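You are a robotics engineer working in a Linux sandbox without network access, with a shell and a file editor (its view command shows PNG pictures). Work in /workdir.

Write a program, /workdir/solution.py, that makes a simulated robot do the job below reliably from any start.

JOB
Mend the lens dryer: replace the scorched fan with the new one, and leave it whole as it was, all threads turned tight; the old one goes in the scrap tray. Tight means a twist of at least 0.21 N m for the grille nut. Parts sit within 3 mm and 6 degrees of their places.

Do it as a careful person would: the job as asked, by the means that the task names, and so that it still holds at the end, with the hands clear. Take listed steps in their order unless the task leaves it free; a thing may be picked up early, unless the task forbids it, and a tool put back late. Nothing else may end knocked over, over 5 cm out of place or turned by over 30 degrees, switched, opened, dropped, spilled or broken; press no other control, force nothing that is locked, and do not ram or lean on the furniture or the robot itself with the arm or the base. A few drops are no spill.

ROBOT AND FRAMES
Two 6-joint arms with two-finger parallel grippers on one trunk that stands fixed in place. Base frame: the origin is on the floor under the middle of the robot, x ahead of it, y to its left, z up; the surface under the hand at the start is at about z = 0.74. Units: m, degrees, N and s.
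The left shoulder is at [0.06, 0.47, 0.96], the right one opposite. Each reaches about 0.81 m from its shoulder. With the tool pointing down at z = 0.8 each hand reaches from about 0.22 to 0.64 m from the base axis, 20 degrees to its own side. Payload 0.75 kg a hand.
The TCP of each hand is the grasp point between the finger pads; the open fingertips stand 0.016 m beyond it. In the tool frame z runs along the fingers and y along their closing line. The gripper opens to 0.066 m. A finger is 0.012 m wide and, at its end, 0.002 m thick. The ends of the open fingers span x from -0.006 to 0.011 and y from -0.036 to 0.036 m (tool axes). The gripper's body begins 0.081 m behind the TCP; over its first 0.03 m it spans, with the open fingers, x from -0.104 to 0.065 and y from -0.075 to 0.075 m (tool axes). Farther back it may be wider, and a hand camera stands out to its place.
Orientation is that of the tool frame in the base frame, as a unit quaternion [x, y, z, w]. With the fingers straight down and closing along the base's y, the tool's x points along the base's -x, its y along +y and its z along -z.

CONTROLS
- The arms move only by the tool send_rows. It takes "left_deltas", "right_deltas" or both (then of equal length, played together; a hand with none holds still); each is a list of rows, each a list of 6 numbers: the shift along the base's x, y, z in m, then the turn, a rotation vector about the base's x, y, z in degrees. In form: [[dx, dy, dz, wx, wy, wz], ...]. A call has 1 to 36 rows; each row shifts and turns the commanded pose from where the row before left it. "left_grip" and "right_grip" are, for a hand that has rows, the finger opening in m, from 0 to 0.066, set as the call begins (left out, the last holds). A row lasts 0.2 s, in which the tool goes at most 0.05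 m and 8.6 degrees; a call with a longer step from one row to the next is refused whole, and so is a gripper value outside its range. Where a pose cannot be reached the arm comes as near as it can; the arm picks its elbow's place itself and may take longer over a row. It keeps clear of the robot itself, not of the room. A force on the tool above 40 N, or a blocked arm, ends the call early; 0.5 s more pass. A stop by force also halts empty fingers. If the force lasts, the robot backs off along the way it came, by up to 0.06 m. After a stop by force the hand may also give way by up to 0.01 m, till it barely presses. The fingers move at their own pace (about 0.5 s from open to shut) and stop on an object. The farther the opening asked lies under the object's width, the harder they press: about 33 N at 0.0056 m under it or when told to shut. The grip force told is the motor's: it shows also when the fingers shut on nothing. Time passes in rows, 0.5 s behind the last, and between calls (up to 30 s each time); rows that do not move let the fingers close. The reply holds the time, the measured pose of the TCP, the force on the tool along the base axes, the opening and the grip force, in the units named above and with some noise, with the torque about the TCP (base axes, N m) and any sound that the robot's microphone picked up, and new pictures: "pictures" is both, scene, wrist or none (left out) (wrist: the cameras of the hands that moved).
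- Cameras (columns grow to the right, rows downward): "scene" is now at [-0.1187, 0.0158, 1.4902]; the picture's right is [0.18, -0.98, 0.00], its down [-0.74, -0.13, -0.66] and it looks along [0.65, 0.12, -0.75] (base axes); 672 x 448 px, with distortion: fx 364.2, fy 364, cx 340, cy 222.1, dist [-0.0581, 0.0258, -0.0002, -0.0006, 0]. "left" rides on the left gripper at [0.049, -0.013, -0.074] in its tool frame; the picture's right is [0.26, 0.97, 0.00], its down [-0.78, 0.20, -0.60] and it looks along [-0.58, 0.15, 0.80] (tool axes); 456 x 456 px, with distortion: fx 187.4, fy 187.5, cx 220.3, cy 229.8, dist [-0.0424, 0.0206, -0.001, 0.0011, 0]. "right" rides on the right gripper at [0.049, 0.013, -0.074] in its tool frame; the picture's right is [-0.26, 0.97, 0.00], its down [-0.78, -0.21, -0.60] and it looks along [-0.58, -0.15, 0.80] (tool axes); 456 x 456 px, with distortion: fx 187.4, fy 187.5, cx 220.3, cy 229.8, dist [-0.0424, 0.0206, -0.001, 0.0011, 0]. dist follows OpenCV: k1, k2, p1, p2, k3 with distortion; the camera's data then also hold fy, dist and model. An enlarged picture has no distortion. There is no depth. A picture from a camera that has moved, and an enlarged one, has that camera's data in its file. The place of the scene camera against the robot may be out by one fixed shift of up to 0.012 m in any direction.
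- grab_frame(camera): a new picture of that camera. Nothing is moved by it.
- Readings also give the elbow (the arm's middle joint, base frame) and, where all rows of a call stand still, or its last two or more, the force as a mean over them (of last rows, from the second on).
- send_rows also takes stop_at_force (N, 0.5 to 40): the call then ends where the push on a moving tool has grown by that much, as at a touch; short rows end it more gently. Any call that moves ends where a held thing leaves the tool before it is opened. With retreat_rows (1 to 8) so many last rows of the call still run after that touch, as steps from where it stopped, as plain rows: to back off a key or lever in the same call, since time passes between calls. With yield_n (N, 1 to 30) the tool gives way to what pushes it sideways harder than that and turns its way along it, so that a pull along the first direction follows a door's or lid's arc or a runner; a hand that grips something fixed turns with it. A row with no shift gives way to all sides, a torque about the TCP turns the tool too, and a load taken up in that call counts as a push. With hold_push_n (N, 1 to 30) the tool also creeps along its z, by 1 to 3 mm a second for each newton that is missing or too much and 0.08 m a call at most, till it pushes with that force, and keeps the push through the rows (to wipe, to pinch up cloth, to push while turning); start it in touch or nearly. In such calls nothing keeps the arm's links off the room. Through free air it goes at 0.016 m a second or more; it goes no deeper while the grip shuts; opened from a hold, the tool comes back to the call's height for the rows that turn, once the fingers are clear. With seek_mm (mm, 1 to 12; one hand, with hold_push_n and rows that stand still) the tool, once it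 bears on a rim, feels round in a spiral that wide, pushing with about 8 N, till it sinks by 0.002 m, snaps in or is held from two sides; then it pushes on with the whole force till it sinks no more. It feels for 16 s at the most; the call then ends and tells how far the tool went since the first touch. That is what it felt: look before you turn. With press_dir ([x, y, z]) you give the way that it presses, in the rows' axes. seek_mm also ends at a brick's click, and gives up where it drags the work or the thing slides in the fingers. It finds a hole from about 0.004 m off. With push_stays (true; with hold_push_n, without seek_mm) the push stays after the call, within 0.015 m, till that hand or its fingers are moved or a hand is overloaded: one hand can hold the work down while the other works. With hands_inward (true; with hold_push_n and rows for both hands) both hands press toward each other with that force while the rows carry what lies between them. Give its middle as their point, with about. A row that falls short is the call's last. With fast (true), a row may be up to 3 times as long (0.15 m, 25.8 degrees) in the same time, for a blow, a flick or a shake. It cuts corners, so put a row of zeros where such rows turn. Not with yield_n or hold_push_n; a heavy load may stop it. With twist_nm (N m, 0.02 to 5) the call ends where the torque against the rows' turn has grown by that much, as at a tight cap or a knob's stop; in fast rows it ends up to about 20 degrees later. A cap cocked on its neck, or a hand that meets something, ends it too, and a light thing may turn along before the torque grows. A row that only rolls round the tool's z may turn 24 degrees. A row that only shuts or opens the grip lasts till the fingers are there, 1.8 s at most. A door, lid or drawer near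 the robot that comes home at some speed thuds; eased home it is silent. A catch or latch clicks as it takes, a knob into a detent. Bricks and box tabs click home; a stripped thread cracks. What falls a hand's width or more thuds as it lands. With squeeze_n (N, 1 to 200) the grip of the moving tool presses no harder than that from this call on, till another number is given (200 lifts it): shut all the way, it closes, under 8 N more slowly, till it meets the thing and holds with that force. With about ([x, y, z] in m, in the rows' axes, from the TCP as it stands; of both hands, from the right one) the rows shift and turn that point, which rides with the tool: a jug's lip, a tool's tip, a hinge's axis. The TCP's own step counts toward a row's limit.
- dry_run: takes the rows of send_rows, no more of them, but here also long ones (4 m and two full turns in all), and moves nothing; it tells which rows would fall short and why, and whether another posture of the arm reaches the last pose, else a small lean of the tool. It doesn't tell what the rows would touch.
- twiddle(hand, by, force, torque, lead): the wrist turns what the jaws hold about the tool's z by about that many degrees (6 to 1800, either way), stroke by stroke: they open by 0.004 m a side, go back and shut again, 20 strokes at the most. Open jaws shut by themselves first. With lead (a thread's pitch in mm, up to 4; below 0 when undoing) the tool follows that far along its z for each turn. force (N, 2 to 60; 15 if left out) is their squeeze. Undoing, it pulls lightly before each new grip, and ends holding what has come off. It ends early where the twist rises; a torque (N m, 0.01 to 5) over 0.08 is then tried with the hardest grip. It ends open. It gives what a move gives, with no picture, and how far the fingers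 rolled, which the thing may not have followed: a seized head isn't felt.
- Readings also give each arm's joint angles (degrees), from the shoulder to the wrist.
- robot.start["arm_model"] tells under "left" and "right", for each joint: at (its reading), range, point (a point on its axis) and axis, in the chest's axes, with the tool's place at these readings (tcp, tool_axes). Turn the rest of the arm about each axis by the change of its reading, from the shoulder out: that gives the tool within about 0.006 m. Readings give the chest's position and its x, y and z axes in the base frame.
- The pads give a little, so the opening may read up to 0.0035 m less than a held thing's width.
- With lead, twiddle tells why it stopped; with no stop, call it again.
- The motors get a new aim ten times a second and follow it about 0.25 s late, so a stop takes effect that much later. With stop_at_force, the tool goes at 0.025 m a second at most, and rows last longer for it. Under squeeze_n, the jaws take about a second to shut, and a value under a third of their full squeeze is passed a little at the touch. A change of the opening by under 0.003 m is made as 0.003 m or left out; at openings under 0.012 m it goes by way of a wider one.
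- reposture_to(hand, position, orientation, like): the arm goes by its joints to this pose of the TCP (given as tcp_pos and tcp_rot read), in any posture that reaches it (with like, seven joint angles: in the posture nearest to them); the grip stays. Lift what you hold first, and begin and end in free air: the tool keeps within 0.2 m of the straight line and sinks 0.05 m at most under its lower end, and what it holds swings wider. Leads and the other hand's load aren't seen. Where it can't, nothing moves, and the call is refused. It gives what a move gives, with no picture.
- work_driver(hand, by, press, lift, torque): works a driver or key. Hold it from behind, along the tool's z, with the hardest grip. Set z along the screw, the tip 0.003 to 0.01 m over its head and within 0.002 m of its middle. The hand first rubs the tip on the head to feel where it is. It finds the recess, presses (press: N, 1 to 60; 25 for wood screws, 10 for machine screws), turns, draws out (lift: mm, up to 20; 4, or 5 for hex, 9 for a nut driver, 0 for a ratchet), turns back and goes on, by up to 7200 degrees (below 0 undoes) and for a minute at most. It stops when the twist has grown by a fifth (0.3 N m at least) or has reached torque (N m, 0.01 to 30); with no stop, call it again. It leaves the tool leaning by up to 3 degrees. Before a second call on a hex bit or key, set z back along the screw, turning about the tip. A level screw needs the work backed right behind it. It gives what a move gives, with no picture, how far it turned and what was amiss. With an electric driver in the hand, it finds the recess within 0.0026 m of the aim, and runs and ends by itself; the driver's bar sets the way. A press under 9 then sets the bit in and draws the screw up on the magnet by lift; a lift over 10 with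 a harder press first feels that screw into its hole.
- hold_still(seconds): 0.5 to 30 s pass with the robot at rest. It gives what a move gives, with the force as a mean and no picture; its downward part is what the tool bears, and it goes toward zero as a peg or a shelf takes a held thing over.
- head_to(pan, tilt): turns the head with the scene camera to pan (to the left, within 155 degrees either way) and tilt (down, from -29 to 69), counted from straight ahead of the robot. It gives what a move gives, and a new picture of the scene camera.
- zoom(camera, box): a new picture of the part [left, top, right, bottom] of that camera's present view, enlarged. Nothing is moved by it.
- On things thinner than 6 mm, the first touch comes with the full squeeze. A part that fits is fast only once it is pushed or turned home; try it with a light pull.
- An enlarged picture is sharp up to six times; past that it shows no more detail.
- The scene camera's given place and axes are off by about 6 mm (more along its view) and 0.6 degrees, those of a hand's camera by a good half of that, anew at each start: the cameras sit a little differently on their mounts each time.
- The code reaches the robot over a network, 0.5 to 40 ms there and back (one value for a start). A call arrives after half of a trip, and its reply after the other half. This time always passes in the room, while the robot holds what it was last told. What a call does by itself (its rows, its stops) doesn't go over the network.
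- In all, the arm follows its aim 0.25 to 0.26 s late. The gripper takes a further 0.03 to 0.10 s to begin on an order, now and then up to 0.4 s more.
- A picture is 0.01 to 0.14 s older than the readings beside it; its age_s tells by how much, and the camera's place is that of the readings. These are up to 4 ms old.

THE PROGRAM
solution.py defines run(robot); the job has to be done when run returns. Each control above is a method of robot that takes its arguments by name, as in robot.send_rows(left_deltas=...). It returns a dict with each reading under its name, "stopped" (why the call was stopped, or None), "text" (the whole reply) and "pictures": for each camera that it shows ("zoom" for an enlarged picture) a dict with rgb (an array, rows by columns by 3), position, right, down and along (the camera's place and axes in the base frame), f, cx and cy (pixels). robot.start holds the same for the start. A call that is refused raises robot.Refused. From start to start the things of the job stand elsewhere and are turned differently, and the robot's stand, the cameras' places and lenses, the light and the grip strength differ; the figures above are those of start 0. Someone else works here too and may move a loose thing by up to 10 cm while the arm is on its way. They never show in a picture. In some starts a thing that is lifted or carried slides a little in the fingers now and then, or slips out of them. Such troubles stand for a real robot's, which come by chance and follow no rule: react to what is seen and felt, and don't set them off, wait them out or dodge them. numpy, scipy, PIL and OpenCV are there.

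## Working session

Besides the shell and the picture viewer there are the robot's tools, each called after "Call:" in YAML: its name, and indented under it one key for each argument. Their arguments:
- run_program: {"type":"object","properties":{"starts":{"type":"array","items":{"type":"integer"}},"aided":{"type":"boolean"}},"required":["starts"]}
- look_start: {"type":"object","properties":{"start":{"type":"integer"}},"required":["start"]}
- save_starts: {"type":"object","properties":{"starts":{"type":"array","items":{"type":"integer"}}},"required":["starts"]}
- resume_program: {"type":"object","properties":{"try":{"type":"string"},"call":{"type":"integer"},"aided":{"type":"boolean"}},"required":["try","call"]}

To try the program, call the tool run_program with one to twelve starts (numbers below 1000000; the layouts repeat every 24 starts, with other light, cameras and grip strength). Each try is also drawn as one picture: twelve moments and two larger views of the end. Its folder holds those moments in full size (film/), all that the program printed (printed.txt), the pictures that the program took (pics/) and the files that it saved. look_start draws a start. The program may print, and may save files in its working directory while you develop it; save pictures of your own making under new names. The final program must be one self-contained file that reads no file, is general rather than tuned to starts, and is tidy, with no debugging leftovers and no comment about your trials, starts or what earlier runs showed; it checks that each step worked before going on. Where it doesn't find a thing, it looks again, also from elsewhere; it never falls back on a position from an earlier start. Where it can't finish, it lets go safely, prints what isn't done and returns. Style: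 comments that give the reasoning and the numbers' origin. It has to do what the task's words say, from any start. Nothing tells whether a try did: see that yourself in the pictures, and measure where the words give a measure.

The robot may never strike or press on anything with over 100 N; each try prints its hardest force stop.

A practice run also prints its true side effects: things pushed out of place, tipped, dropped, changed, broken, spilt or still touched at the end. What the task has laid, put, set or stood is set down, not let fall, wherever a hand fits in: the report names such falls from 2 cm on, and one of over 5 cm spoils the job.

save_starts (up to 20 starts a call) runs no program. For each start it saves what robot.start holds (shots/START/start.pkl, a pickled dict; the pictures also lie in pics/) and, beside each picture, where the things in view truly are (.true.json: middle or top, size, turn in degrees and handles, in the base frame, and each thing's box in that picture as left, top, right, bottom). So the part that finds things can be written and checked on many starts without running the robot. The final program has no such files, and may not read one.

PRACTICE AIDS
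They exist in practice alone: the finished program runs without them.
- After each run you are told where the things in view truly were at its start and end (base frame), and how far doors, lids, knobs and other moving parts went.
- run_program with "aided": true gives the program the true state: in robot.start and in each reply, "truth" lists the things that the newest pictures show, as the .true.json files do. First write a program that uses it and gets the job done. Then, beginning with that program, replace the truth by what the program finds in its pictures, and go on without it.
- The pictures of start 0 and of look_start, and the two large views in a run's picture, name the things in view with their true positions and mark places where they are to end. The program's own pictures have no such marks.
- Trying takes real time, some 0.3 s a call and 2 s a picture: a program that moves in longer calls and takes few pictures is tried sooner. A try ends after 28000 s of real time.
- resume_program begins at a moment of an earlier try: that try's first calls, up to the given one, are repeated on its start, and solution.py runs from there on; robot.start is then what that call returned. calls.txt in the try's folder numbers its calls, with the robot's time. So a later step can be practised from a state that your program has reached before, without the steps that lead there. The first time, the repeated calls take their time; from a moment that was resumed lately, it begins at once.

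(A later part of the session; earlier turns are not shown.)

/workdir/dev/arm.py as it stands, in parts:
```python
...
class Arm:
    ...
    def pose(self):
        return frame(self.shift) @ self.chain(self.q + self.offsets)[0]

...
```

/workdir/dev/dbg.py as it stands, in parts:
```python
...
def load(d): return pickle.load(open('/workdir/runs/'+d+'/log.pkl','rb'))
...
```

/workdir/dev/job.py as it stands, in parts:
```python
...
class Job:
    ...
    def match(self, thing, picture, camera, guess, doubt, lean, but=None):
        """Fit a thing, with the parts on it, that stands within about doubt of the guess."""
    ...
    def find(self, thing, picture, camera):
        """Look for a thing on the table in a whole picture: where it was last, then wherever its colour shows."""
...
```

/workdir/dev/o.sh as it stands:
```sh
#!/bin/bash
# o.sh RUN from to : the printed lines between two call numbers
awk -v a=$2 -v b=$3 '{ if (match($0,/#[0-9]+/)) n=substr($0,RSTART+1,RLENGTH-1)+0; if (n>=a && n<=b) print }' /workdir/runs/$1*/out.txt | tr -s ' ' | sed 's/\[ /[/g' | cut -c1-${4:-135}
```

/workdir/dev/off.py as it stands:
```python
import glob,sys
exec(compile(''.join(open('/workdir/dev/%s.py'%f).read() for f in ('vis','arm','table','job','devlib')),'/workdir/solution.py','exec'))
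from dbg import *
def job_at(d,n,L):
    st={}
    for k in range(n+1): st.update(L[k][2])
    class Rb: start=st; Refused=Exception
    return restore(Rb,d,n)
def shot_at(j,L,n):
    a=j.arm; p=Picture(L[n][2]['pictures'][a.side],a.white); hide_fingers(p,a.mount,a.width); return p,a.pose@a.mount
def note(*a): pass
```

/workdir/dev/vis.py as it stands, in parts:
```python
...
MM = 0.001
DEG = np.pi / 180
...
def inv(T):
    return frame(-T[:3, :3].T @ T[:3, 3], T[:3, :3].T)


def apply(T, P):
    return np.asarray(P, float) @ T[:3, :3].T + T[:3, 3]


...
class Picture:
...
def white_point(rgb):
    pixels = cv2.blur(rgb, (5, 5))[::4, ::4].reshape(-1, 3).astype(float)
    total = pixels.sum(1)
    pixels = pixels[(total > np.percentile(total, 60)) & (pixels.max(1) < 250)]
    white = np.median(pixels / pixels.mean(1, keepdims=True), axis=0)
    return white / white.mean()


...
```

```bash
cd /workdir/dev; ./o.sh 045_start110 195 300 170; ls ../runs/045_start110/ ../runs/045_start110/film; cat p.py; cat dbg.py; cat v3.py
```

```text
#195 STEP locate top grille t331
 confirm 114 0.93/214 0.94/203
 #199 located top grille [584.7 204.7 745.6] axis [-0.8 -2.5 100.0] False 
#199 STEP pick_up heater plate t371
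 #201 see dryer 0.88/292 [324.7 94.0 -1.2] y86.0 tilt [0.2 0.5] 
 #203 see dryer 0.90/268 [324.3 93.4 -0.8] y85.9 tilt [0.0 0.7] 
 #209 gripped l [328.7 148.1 828.4] tilt [0.4 -0.9] az -94.2 F [1.1 -1.1 -0.1] Tz -0.02 w 23.1
 #210 draw l [328.6 148.0 839.1] tilt [0.1 -0.7] az -94.3 F [-0.8 -1.1 -5.7] Tz 0.05 w 23.1
 #211 draw l [328.7 148.0 850.4] tilt [0.2 -0.7] az -94.3 F [-0.5 -0.7 -5.2] Tz 0.07 w 23.1
 #212 draw l [329.1 148.6 862.9] tilt [0.3 -0.6] az -94.4 F [0.3 0.5 -5.0] Tz -0.05 w 23.1
 #213 draw l [330.1 147.9 874.3] tilt [0.4 -0.6] az -94.4 F [0.4 0.0 -4.8] Tz 0.01 w 23.1
 #214 draw l [330.1 147.6 875.7] tilt [0.4 -0.6] az -94.5 F [-0.2 -0.3 -5.4] Tz 0.02 w 23.1
 #215 held heater plate 0.95/77 pad at [-0.3 0.9 -0.4] [-0.7 0.3 0.5] org [-54.0 0.0 21.9] ax [-0.4 -0.3]
 #215 see dryer 0.86/167 [324.8 93.8 -0.4] y85.9 tilt [-0.0 0.2] 
 #215 drawn [-0.6 -0.6 46.8 -0.6 -2.1 46.9] tilt [-0.0 0.7] F [-0.2 -0.3 -5.4] w23.1
#215 STEP put_down heater plate t404
find scrap tray (159, 0.83, array([-0.5, -0.4]))
find new fan (132, 1.0, array([-0.1, 0.1]))
find top grille None
find first grille nut (146, 0.91, array([0.2, 0.2]))
find second grille nut (128, 0.81, array([-1.2, -0.3]))
 #217 !! send_rows: stopped in row 6 (left hand): the held thing left the tool; the commanded pose is now the measured one
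#217 TROUBLE
Trouble: the left arm was stopped: stopped in row 6 (left hand): the held thing left the tool; the commanded pose is now the measured one.
find dryer (494, 0.89, array([-2.4, 1.6]))
find scrap tray (186, 0.97, array([-0.4, 0.0]))
find new fan (132, 1.0, array([-0.2, 0.0]))
find top grille (238, 0.99, array([1.0, -1.1]))
find first grille nut (145, 0.91, array([-0.1, -0.1]))
find second grille nut (153, 0.94, array([1.5, 0.2]))
#223 STEP locate heater plate t418
 #225 see dryer 0.69/281 [325.6 94.7 -1.3] y85.7 tilt [-0.0 0.0] 
 lift 0.49 cant -0.7 (0.37) [0.1 0.1] heater plate
 confirm 4 0.54/55 0.00/0
 confirm 2 0.71/61 0.05/9
 confirm 1 0.54/48 0.27/50
#282 TROUBLE
Trouble: the heater plate is nowhere to be seen.
find dryer (490, 0.88, array([-2.1, 0.4]))
find scrap tray (182, 0.95, array([0.5, 0.3]))
find new fan (132, 1.0, array([-0.5, 0.2]))
find top grille (230, 0.96, array([-0.9, -0.2]))
find first grille nut (145, 0.91, array([-0.3, -0.1]))
find second grille nut (152, 0.94, array([-0.1, -0.0]))
#288 STEP locate heater plate t892
 #290 see dryer 0.69/284 [325.4 94.6 -1.1] y85.6 tilt [-0.0 -0.0] 
 lift -0.41 cant -0.1 (0.27) [-0.1 0.2] heater plate
 confirm 2 0.61/84 0.00/0
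../runs/045_start110/:
calls.txt
film
film.png
log.pkl
out.txt
pics
printed.txt
snap.pkl
solution.py

../runs/045_start110/film:
00_0s.png
01_99s.png
02_263s.png
03_571s.png
04_942s.png
05_1382s.png
06_1848s.png
07_2030s.png
08_2367s.png
09_2657s.png
10_2818s.png
11_2831s.png
from dbg import *
import sys,glob
# p.py RUN:call ... : the raw pictures
ims=[]; c={}
for a in sys.argv[1:]:
    r,n=a.split(':'); d=glob.glob('/workdir/runs/'+r+'*')[0].split('/')[-1]
    if d not in c: c={d:load(d)}
    im=list(c[d][int(n)][2]['pictures'].values())[0]['rgb']; w=im.shape[1]
    if w>600: im=im[:,(w-448)//2:(w+448)//2]
    im=cv2.resize(im,(400,400),interpolation=cv2.INTER_AREA); cv2.putText(im,a,(3,14),0,0.5,(0,255,255)); ims.append(im)
sheet(ims,min(3,len(ims)))
import cv2, numpy as np, pickle
from PIL import Image
def draw(pic,fits,k=2):
    im=cv2.resize(pic.rgb,None,fx=k,fy=k,interpolation=cv2.INTER_CUBIC)
    if pic.hidden.any():
        cs,_=cv2.findContours(cv2.resize(pic.hidden,None,fx=k,fy=k),cv2.RETR_LIST,cv2.CHAIN_APPROX_SIMPLE); cv2.drawContours(im,cs,-1,(255,0,255),1)
    for f in fits:
        if not hasattr(f,'edges'): continue
        for uv,g,s in zip(f.edges.uv,f.good,f.sure):
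            p=((uv+0.5)*k-0.5)*16
            cv2.circle(im,(int(p[0]),int(p[1])),18,(0,255,0) if g else (255,255,0) if s>0.3 else (255,0,0),-1,cv2.LINE_AA,4)
    return im
def sheet(ims,n,out='/workdir/dev/m.png'):
    w=max(i.shape[1] for i in ims); h=max(i.shape[0] for i in ims)
    W=Image.new('RGB',(w*n,h*((len(ims)+n-1)//n)))
    for k,i in enumerate(ims): W.paste(Image.fromarray(i),(w*(k%n),h*(k//n)))
    W.save(out)
def load(d): return pickle.load(open('/workdir/runs/'+d+'/log.pkl','rb'))
def plot(panels,out='/workdir/dev/m.png',w=600,h=300,n=3):
    ims=[]
    cols=[(200,0,0),(0,140,0),(0,0,220),(200,120,0),(150,0,150),(0,150,150)]
    for title,curves in panels:
        im=np.full((h,w,3),255,np.uint8)
        X=np.concatenate([c[0] for c in curves]); Y=np.concatenate([c[1] for c in curves])
        x0,x1,y0,y1=X.min(),X.max()+1e-9,Y.min(),Y.max()+1e-9
        f=lambda x,y:np.c_[50+(np.array(x)-x0)/(x1-x0)*(w-60),h-20-(np.array(y)-y0)/(y1-y0)*(h-40)].astype(np.int32)
        for v in np.linspace(y0,y1,5):
            p=f([x0,x1],[v,v]); cv2.line(im,tuple(p[0]),tuple(p[1]),(220,220,220)); cv2.putText(im,'%.2f'%v,(0,p[0][1]),0,0.4,(0,0,0))
        for v in np.linspace(x0,x1,5):
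            p=f([v],[y0]); cv2.putText(im,'%.2f'%v,(p[0][0]-25,h-4),0,0.4,(0,0,0))
        for k,c in enumerate(curves):
            p=f(c[0],c[1])
            if len(c)<3: cv2.polylines(im,[p],False,cols[k%6],1,cv2.LINE_AA)
            for a in p: cv2.circle(im,tuple(a),2,cols[k%6],-1)
        cv2.putText(im,title,(60,14),0,0.5,(0,0,0))
        ims.append(im)
    sheet(ims,n,out)
from off import *
import off
# v3.py RUN:call:expr ...: redraw the last fit that the expression makes on that call's picture
ims=[]; f0=off.fit; cache={}
for arg in sys.argv[1:]:
    r,n,ex=arg.split(':'); n=int(n); d=glob.glob('/workdir/runs/'+r+'*')[0].split('/')[-1]; L=cache.setdefault(d,None) or load(d); cache[d]=L
    j=job_at(d,n,L); p,cam=shot_at(j,L,n); j.arm.shot=lambda:(p,cam); fs=[]
    def g(*a,**k): fs.append(f0(*a,**k)); return fs[-1]
    off.fit=g
    try: print(eval(ex))
    except Trouble as t: print(t)
    uv=fs[-1].edges.uv; k=4 if np.ptp(uv,axis=0).max()<90 else 2 if np.ptp(uv,axis=0).max()<200 else 1
    c=((uv.min(0)+uv.max(0))/2).astype(int)*k; im=draw(p,fs[-1:],k); ims.append(im[max(c[1]-210,0):c[1]+210,max(c[0]-210,0):c[0]+210])
sheet(ims,min(3,len(ims)))
```

```bash
cd /workdir/dev; grep -nE 'grab_frame|zoom|head_to' ../runs/045_start110/calls.txt | awk -F: '$1>222 && $1<260' | cut -c1-80; ./o.sh 045_start110 505 530 170
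```

```text
223:223 418.8 s head_to
225:225 424.8 s grab_frame
227:227 427.1 s grab_frame
229:229 461.8 s zoom
231:231 466.8 s head_to
233:233 471.1 s grab_frame
235:235 505.5 s zoom
238:238 510.8 s grab_frame
240:240 541.2 s grab_frame
242:242 571.4 s head_to
243:243 573.2 s head_to
245:245 575.5 s grab_frame
247:247 579.8 s grab_frame
249:249 610.5 s grab_frame
251:251 635.3 s grab_frame
253:253 664.0 s grab_frame
256:256 671.1 s grab_frame
259:259 693.6 s grab_frame
 #517 located heater plate [791.8 518.8 798.4] axis [81.1 0.7 58.4] True 
#517 STEP pick_up heater plate t2799
#517 TROUBLE
Trouble: no hand gets at the heater plate.
find dryer (493, 0.89, array([-3.2, 0.8]))
find scrap tray (189, 0.98, array([0.1, 0.3]))
find new fan (132, 1.0, array([-0.3, -0.3]))
find top grille (238, 0.99, array([-0.4, 0.0]))
find first grille nut (145, 0.91, array([-0.2, 0.1]))
find second grille nut (153, 0.94, array([0.1, 0.1]))
#523 STEP pick_up heater plate t2806
#523 TROUBLE
Trouble: no hand gets at the heater plate.
find dryer (497, 0.89, array([-0.6, 1.1]))
find scrap tray (188, 0.98, array([-0.3, -0.1]))
find new fan (132, 1.0, array([-0.0, 0.1]))
find top grille (239, 0.99, array([-0.9, -0.2]))
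find first grille nut (146, 0.91, array([0.1, -0.0]))
find second grille nut (153, 0.94, array([-0.2, -0.1]))
#528 STEP pick_up heater plate t2811
#528 TROUBLE
Trouble: no hand gets at the heater plate.
find dryer (489, 0.88, array([-0.6, 1.0]))
find scrap tray (187, 0.97, array([-0.6, -0.2]))
find new fan (132, 1.0, array([-0.2, -0.0]))
find top grille (239, 0.99, array([-0.4, -0.1]))
find first grille nut (146, 0.91, array([-0.2, -0.2]))
find second grille nut (153, 0.94, array([0.0, 0.1]))
```

```bash
cd /workdir/dev; python3 p.py 045_start110:223 045_start110:225 045_start110:227 045_start110:229 045_start110:233 045_start110:235
```

```text
(no output)
```

View /workdir/dev/m.png

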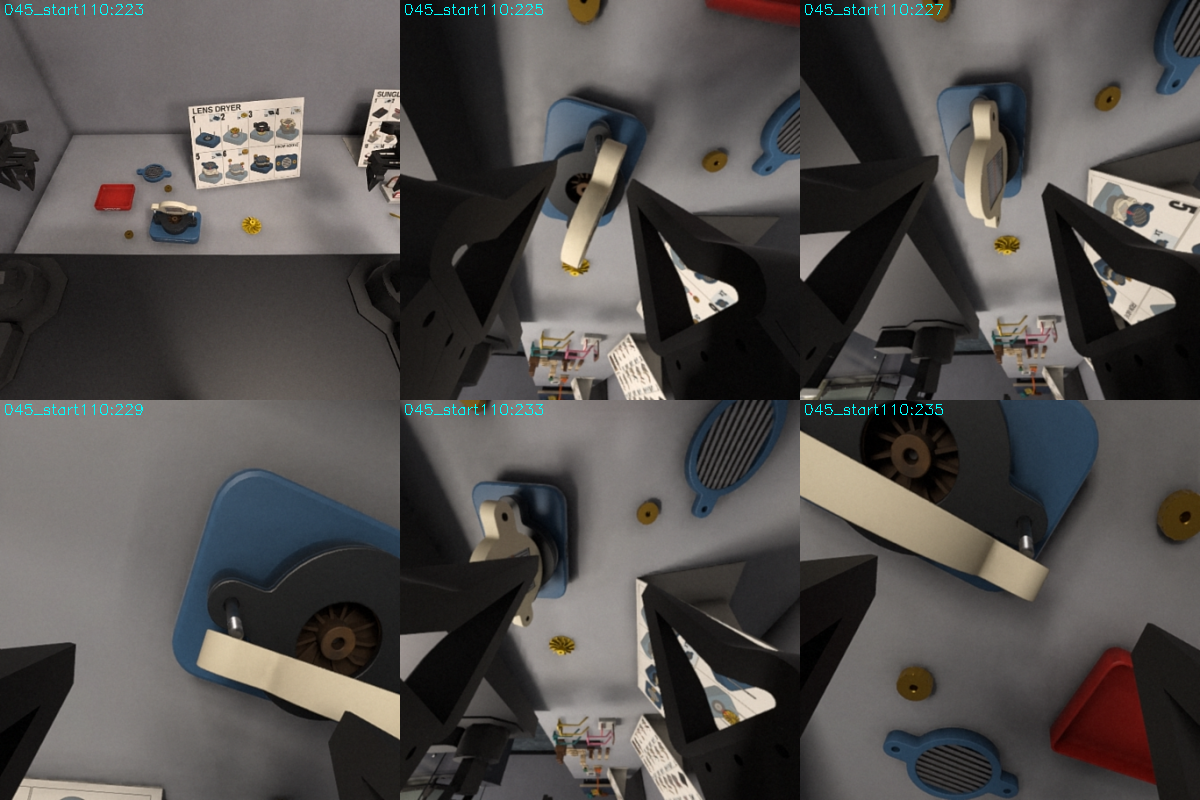

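```bash
cd /workdir/runs; for d in 03[0-9]_* 04[0-9]_*; do [ -f $d/out.txt ] && awk -v d=$d '/STEP/{s=$3" "$4" "$5} /^Trouble.*(left the tool|lost its hold)/{p=s; pend=1} pend&&/located/{print d, p, "=>", $0; pend=0} pend&&/STEP/&&!/locate/{print d, p, "=> seated?", $0; pend=0}' $d/out.txt; done | tr -s ' ' | cut -c1-170; echo; grep -h 'find scrap tray' */out.txt | grep -E '\[ *-?[0-9]{2,}|, *-?[0-9]{2,}\.[0-9]\]' | awk '{print}' | grep -vE '\[[2-5][0-9][0-9]' | head -20; cat 045_start132/printed.txt | head
```

```text
038_start110 put_down first grille => #95 located first grille nut [297.7 60.3 846.2] axis [ -8.0 -5.9 -99.5] True 
038_start110 put_down first grille => #136 located first grille nut [295.5 190.0 751.6] axis [-40.9 91.3 -0.5] True 
039_start102 bring second grille => #458 located second grille nut [ 298.8 -128.1 753.1] axis [-15.8 4.8 98.6] False 
040_start122 bring second grille => #447 located second grille nut [350.7 163.3 748.0] axis [ -3.6 -0.3 -99.9] True 
040_start123 put_down second grille => #176 located second grille nut [ 286.7 -145.0 752.8] axis [-14.5 4.8 98.8] False 
040_start123 bring second grille => #438 located second grille nut [ 415.1 -300.4 749.4] axis [ 5.7 -16.2 -98.5] True 
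040_start127 pick_up heater plate => seated? #222 STEP pick_up heater plate t363
045_start110 put_down top grille => #199 located top grille [584.7 204.7 745.6] axis [ -0.8 -2.5 100.0] False 
045_start110 put_down heater plate => #517 located heater plate [791.8 518.8 798.4] axis [81.1 0.7 58.4] True 
045_start131 bring first grille => #459 located first grille nut [ 399.8 -151.8 748.0] axis [ -1.2 -4.3 -99.9] True 
045_start131 bring second grille => #617 located second grille nut [225.7 63.6 749.1] axis [ -4.1 0.3 -99.9] True 
045_start133 put_down top grille => seated? #212 STEP pick_up top grille t339
045_start136 bring second grille => #530 located second grille nut [395.8 148.7 747.2] axis [-12.6 -24.7 -96.1] True 
045_start138 put_down first grille => #189 located first grille nut [250.2 170.7 746.3] axis [-25.8 -10.4 -96.1] True 
```

```bash
cd /workdir/runs; for d in 03[7-9]_* 04[0-9]_*; do [ -f $d/out.txt ] && awk -v d=$d '/STEP/{s=$1" "$3" "$4" "$5; n++} /^Trouble.*(not where it was)/{print d, s, "=>", $0} n>0&&/^find/{l=$0; gsub(/.*array\(\[/,"",l); gsub(/\].*/,"",l); split(l,a,","); if (a[1]*a[1]+a[2]*a[2]>400) print d, s, "=>", $0}' $d/out.txt; done | tr -s ' ' | cut -c1-150
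```

```text
038_start100 #413 bring second grille => Trouble: the second grille nut is not where it was.
038_start101 #320 bring fan shroud => Trouble: the fan shroud is not where it was.
038_start101 #333 pick_up fan shroud => Trouble: the fan shroud is not where it was.
038_start101 #372 bring fan shroud => Trouble: the fan shroud is not where it was.
038_start101 #387 pick_up fan shroud => Trouble: the fan shroud is not where it was.
038_start102 #303 bring fan shroud => Trouble: the fan shroud is not where it was.
038_start102 #318 bring fan shroud => Trouble: the fan shroud is not where it was.
038_start102 #402 pick_up fan shroud => Trouble: the fan shroud is not where it was.
038_start104 #511 bring second grille => Trouble: the second grille nut is not where it was.
038_start105 #199 put_down top grille => find first grille nut (142, 0.95, array([ 274.7, -251.7]))
038_start105 #225 put_down heater plate => Trouble: the heater plate is not where it was.
038_start105 #255 put_down heater plate => Trouble: the heater plate is not where it was.
038_start105 #284 put_down heater plate => Trouble: the heater plate is not where it was.
038_start105 #313 put_down heater plate => Trouble: the heater plate is not where it was.
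038_start105 #341 put_down heater plate => Trouble: the heater plate is not where it was.
038_start105 #373 put_down heater plate => Trouble: the heater plate is not where it was.
038_start107 #437 bring heater plate => Trouble: the heater plate is not where it was.
038_start108 #518 bring first grille => Trouble: the first grille nut is not where it was.
038_start109 #315 bring fan shroud => Trouble: the fan shroud is not where it was.
038_start109 #328 bring fan shroud => Trouble: the fan shroud is not where it was.
038_start97 #327 bring fan shroud => Trouble: the fan shroud is not where it was.
038_start97 #340 bring fan shroud => Trouble: the fan shroud is not where it was.
038_start97 #355 bring fan shroud => Trouble: the fan shroud is not where it was.
039_start101 #337 bring heater plate => Trouble: the heater plate is not where it was.
039_start113 #340 bring new fan => Trouble: the new fan is not where it was.
039_start114 #375 bring heater plate => Trouble: the heater plate is not where it was.
040_start115 #252 put_down fan shroud => find heater plate (175, 0.71, array([-16.5, 87.1]))
040_start122 #567 bring first grille => Trouble: the first grille nut is not where it was.
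040_start125 #261 bring scorched fan => Trouble: the scrap tray is not where it was.
040_start125 #261 bring scorched fan => find fan shroud (306, 0.82, array([-15.8, -14.5]))
040_start125 #291 bring scorched fan => Trouble: the scrap tray is not where it was.
040_start128 #276 bring new fan => Trouble: the new fan is not where it was.
045_start132 #372 bring top grille => Trouble: the top grille is not where it was.
045_start134 #247 put_down fan shroud => find second grille nut (88, 0.62, array([118.9, 121.8]))
045_start134 #459 bring second grille => Trouble: the second grille nut is not where it was.
045_start138 #335 bring new fan => Trouble: the new fan is not where it was.
```

```bash
cd /workdir/dev; cat > e32.py <<'E'
from off import *
import time
from multiprocessing import Pool
def f(d):
    L=load(d); n=len(L)-1
    if L[n][0]!='head_to': return d,'no end'
    j=job_at(d,n,L); data=L[n][2]['pictures']['scene']; p=Picture(data,white_point(data['rgb']))
    if not j.scrapped: return d,'not scrapped'
    out=[]
    for t in j.tray,j.old:
        b=t.last.copy(); f=j.match(t,p,p.told,t.last,30*MM,2.5*DEG); ok=j.find(t,p,p.told); out+=[ok,'%.2f/%d'%(f.share,f.count),(t.last-b)[:2,3]/MM]
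    return d,*out,apply(inv(j.tray.pose),j.old.pose[:3,3])[:2]/MM
with Pool(4) as P:
    for r in P.imap(f,[x.split('/')[-1] for x in sorted(glob.glob('/workdir/runs/04[05]*'))]): print(*r)
E
nproc; timeout 550 python3 e32.py
```

```text
2
040_start113 no end
040_start115 no end
040_start117 no end
040_start120 no end
040_start121 no end
040_start122 no end
040_start123 no end
040_start124 no end
040_start125 no end
040_start126 no end
040_start127 no end
040_start128 no end
045_start110 not scrapped
045_start125 no end
045_start129 no end
045_start130 no end
045_start131 no end
045_start132 no end
045_start133 no end
045_start134 no end
045_start135 no end
045_start136 no end
045_start137 no end
045_start138 no end
```

```bash
cd /workdir/dev; ls ../runs/045_start129/pics | tail -4; ls ../runs/045_start129/pics | wc -l; cat ../runs/045_start129/pics/$(ls ../runs/045_start129/pics | grep json | tail -1) | head -c 600; df -h /workdir | tail -1; du -sh ../runs
```

```text
707_left.json
707_left.png
715_scene.json
715_scene.png
266
{"position": [-0.1288, 0.0364, 1.4855], "right": [0.422, -0.9066, 0.0], "down": [-0.7136, -0.3322, -0.6167], "along": [0.5591, 0.2603, -0.7872], "f": 288.5, "cx": 340.0, "cy": 222.1, "fy": 288.3, "dist": [-0.0581, 0.0258, -0.0002, -0.0006, 0], "model": "radial", "age_s": 0.035}/dev/vda        252G   12G   70G  14% /
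8.7G	../runs
```

```bash
cd /workdir/dev; cat > e32.py <<'E'
from off import *
import time,json
from multiprocessing import Pool
def f(d):
    L=load(d); n=len(L)-1
    js=sorted(glob.glob('/workdir/runs/%s/pics/*_scene.json'%d),key=lambda s:int(s.split('/')[-1].split('_')[0]))[-1]
    data=json.load(open(js)); data['rgb']=np.array(Image.open(js[:-4]+'png').convert('RGB'))
    j=job_at(d,n,L); p=Picture(data,white_point(data['rgb']))
    if not j.scrapped: return d,'not scrapped'
    out=[]
    for t in j.tray,j.old:
        b=t.last.copy(); f=j.match(t,p,p.told,t.last,30*MM,2.5*DEG); ok=j.find(t,p,p.told); out+=[ok,'%.2f/%d'%(f.share,f.count),(t.last-b)[:2,3]/MM]
    return d,data['f'],*out,apply(inv(j.tray.pose),j.old.pose[:3,3])[:2]/MM
with Pool(2) as P:
    for r in P.imap(f,[x.split('/')[-1] for x in sorted(glob.glob('/workdir/runs/04[05]*'))]): print(*r)
E
timeout 550 python3 e32.py
```

```text
040_start113 367.0 False 0.98/188 [0.0 0.0] True 1.00/132 [-2.1 -1.0] [ 0.8 -1.6]
040_start115 365.1 False 1.00/205 [0.0 0.0] True 1.00/132 [4.9 5.9] [-5.5  3.9]
040_start117 345.8 False 1.00/201 [0.0 0.0] True 1.00/132 [-1.2 -2.8] [ 4.6 -0.5]
040_start120 305.3 True 0.97/205 [15.5  2.1] True 1.00/132 [8.7 0.4] [-6.0 -5.9]
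040_start121 364.0 False 0.98/207 [0.0 0.0] True 1.00/132 [ 5.4 -7.3] [ 4.9 -1.8]
040_start122 360.0 False 0.99/206 [0.0 0.0] True 1.00/132 [ 3.4 -3.6] [2.4 1.9]
040_start123 337.5 True 0.99/208 [ 8.0 -0.5] True 1.00/132 [7.4 0.3] [0.9 1.9]
040_start124 293.3 True 0.98/205 [10.1 -1.0] True 1.00/132 [8.6 1.6] [3.0 3.9]
040_start125 306.6 False 0.98/189 [0.0 0.0] True 1.00/110 [-9.4 -5.7] [  6.2 -11.6]
040_start126 265.6 False 0.98/207 [0.0 0.0] True 0.95/125 [6.7 1.6] [-1.4  2.7]
040_start127 295.2 False 0.98/205 [0.0 0.0] True 1.00/132 [9.3 1.6] [-1.2 10.4]
040_start128 315.2 False 0.97/206 [0.0 0.0] True 1.00/132 [14.2  2.3] [  3.1 -13.7]
045_start110 not scrapped
045_start125 306.6 False 0.98/188 [0.0 0.0] True 1.00/89 [-18.9  -4.7] [  4.0 -19.8]
045_start129 288.5 False 0.99/206 [0.0 0.0] True 1.00/132 [5.2 5.4] [-5.8  3.9]
045_start130 274.4 False 0.99/202 [0.0 0.0] True 1.00/132 [-1.2  2.1] [-2.4 -3.7]
045_start131 296.2 False 0.98/206 [0.0 0.0] True 1.00/132 [10.4 -1.1] [-0.7 -6.7]
045_start132 289.1 True 0.95/202 [17.5 -3.3] True 1.00/128 [13.8 -2.7] [-2.5 -5.4]
045_start133 291.0 False 1.00/205 [0.0 0.0] True 1.00/132 [1.3 4.3] [ 4.3 -0.3]
045_start134 346.3 False 1.00/202 [0.0 0.0] True 1.00/132 [-3.2  2.2] [-2.8 -6.3]
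045_start135 315.2 True 0.96/203 [13.6  2.6] True 1.00/132 [11.6  2.0] [ 3.9 -2.3]
045_start136 264.9 True 0.99/209 [14.1  2.6] True 1.00/132 [13.7  3.6] [1.2 2.7]
045_start137 312.2 False 0.95/196 [0.0 0.0] True 1.00/132 [ 1.9 11.0] [-11.0   0.9]
045_start138 294.3 True 0.99/207 [ 7.8 -4.7] True 1.00/132 [5.6 5.4] [-0.7 11.0]
```

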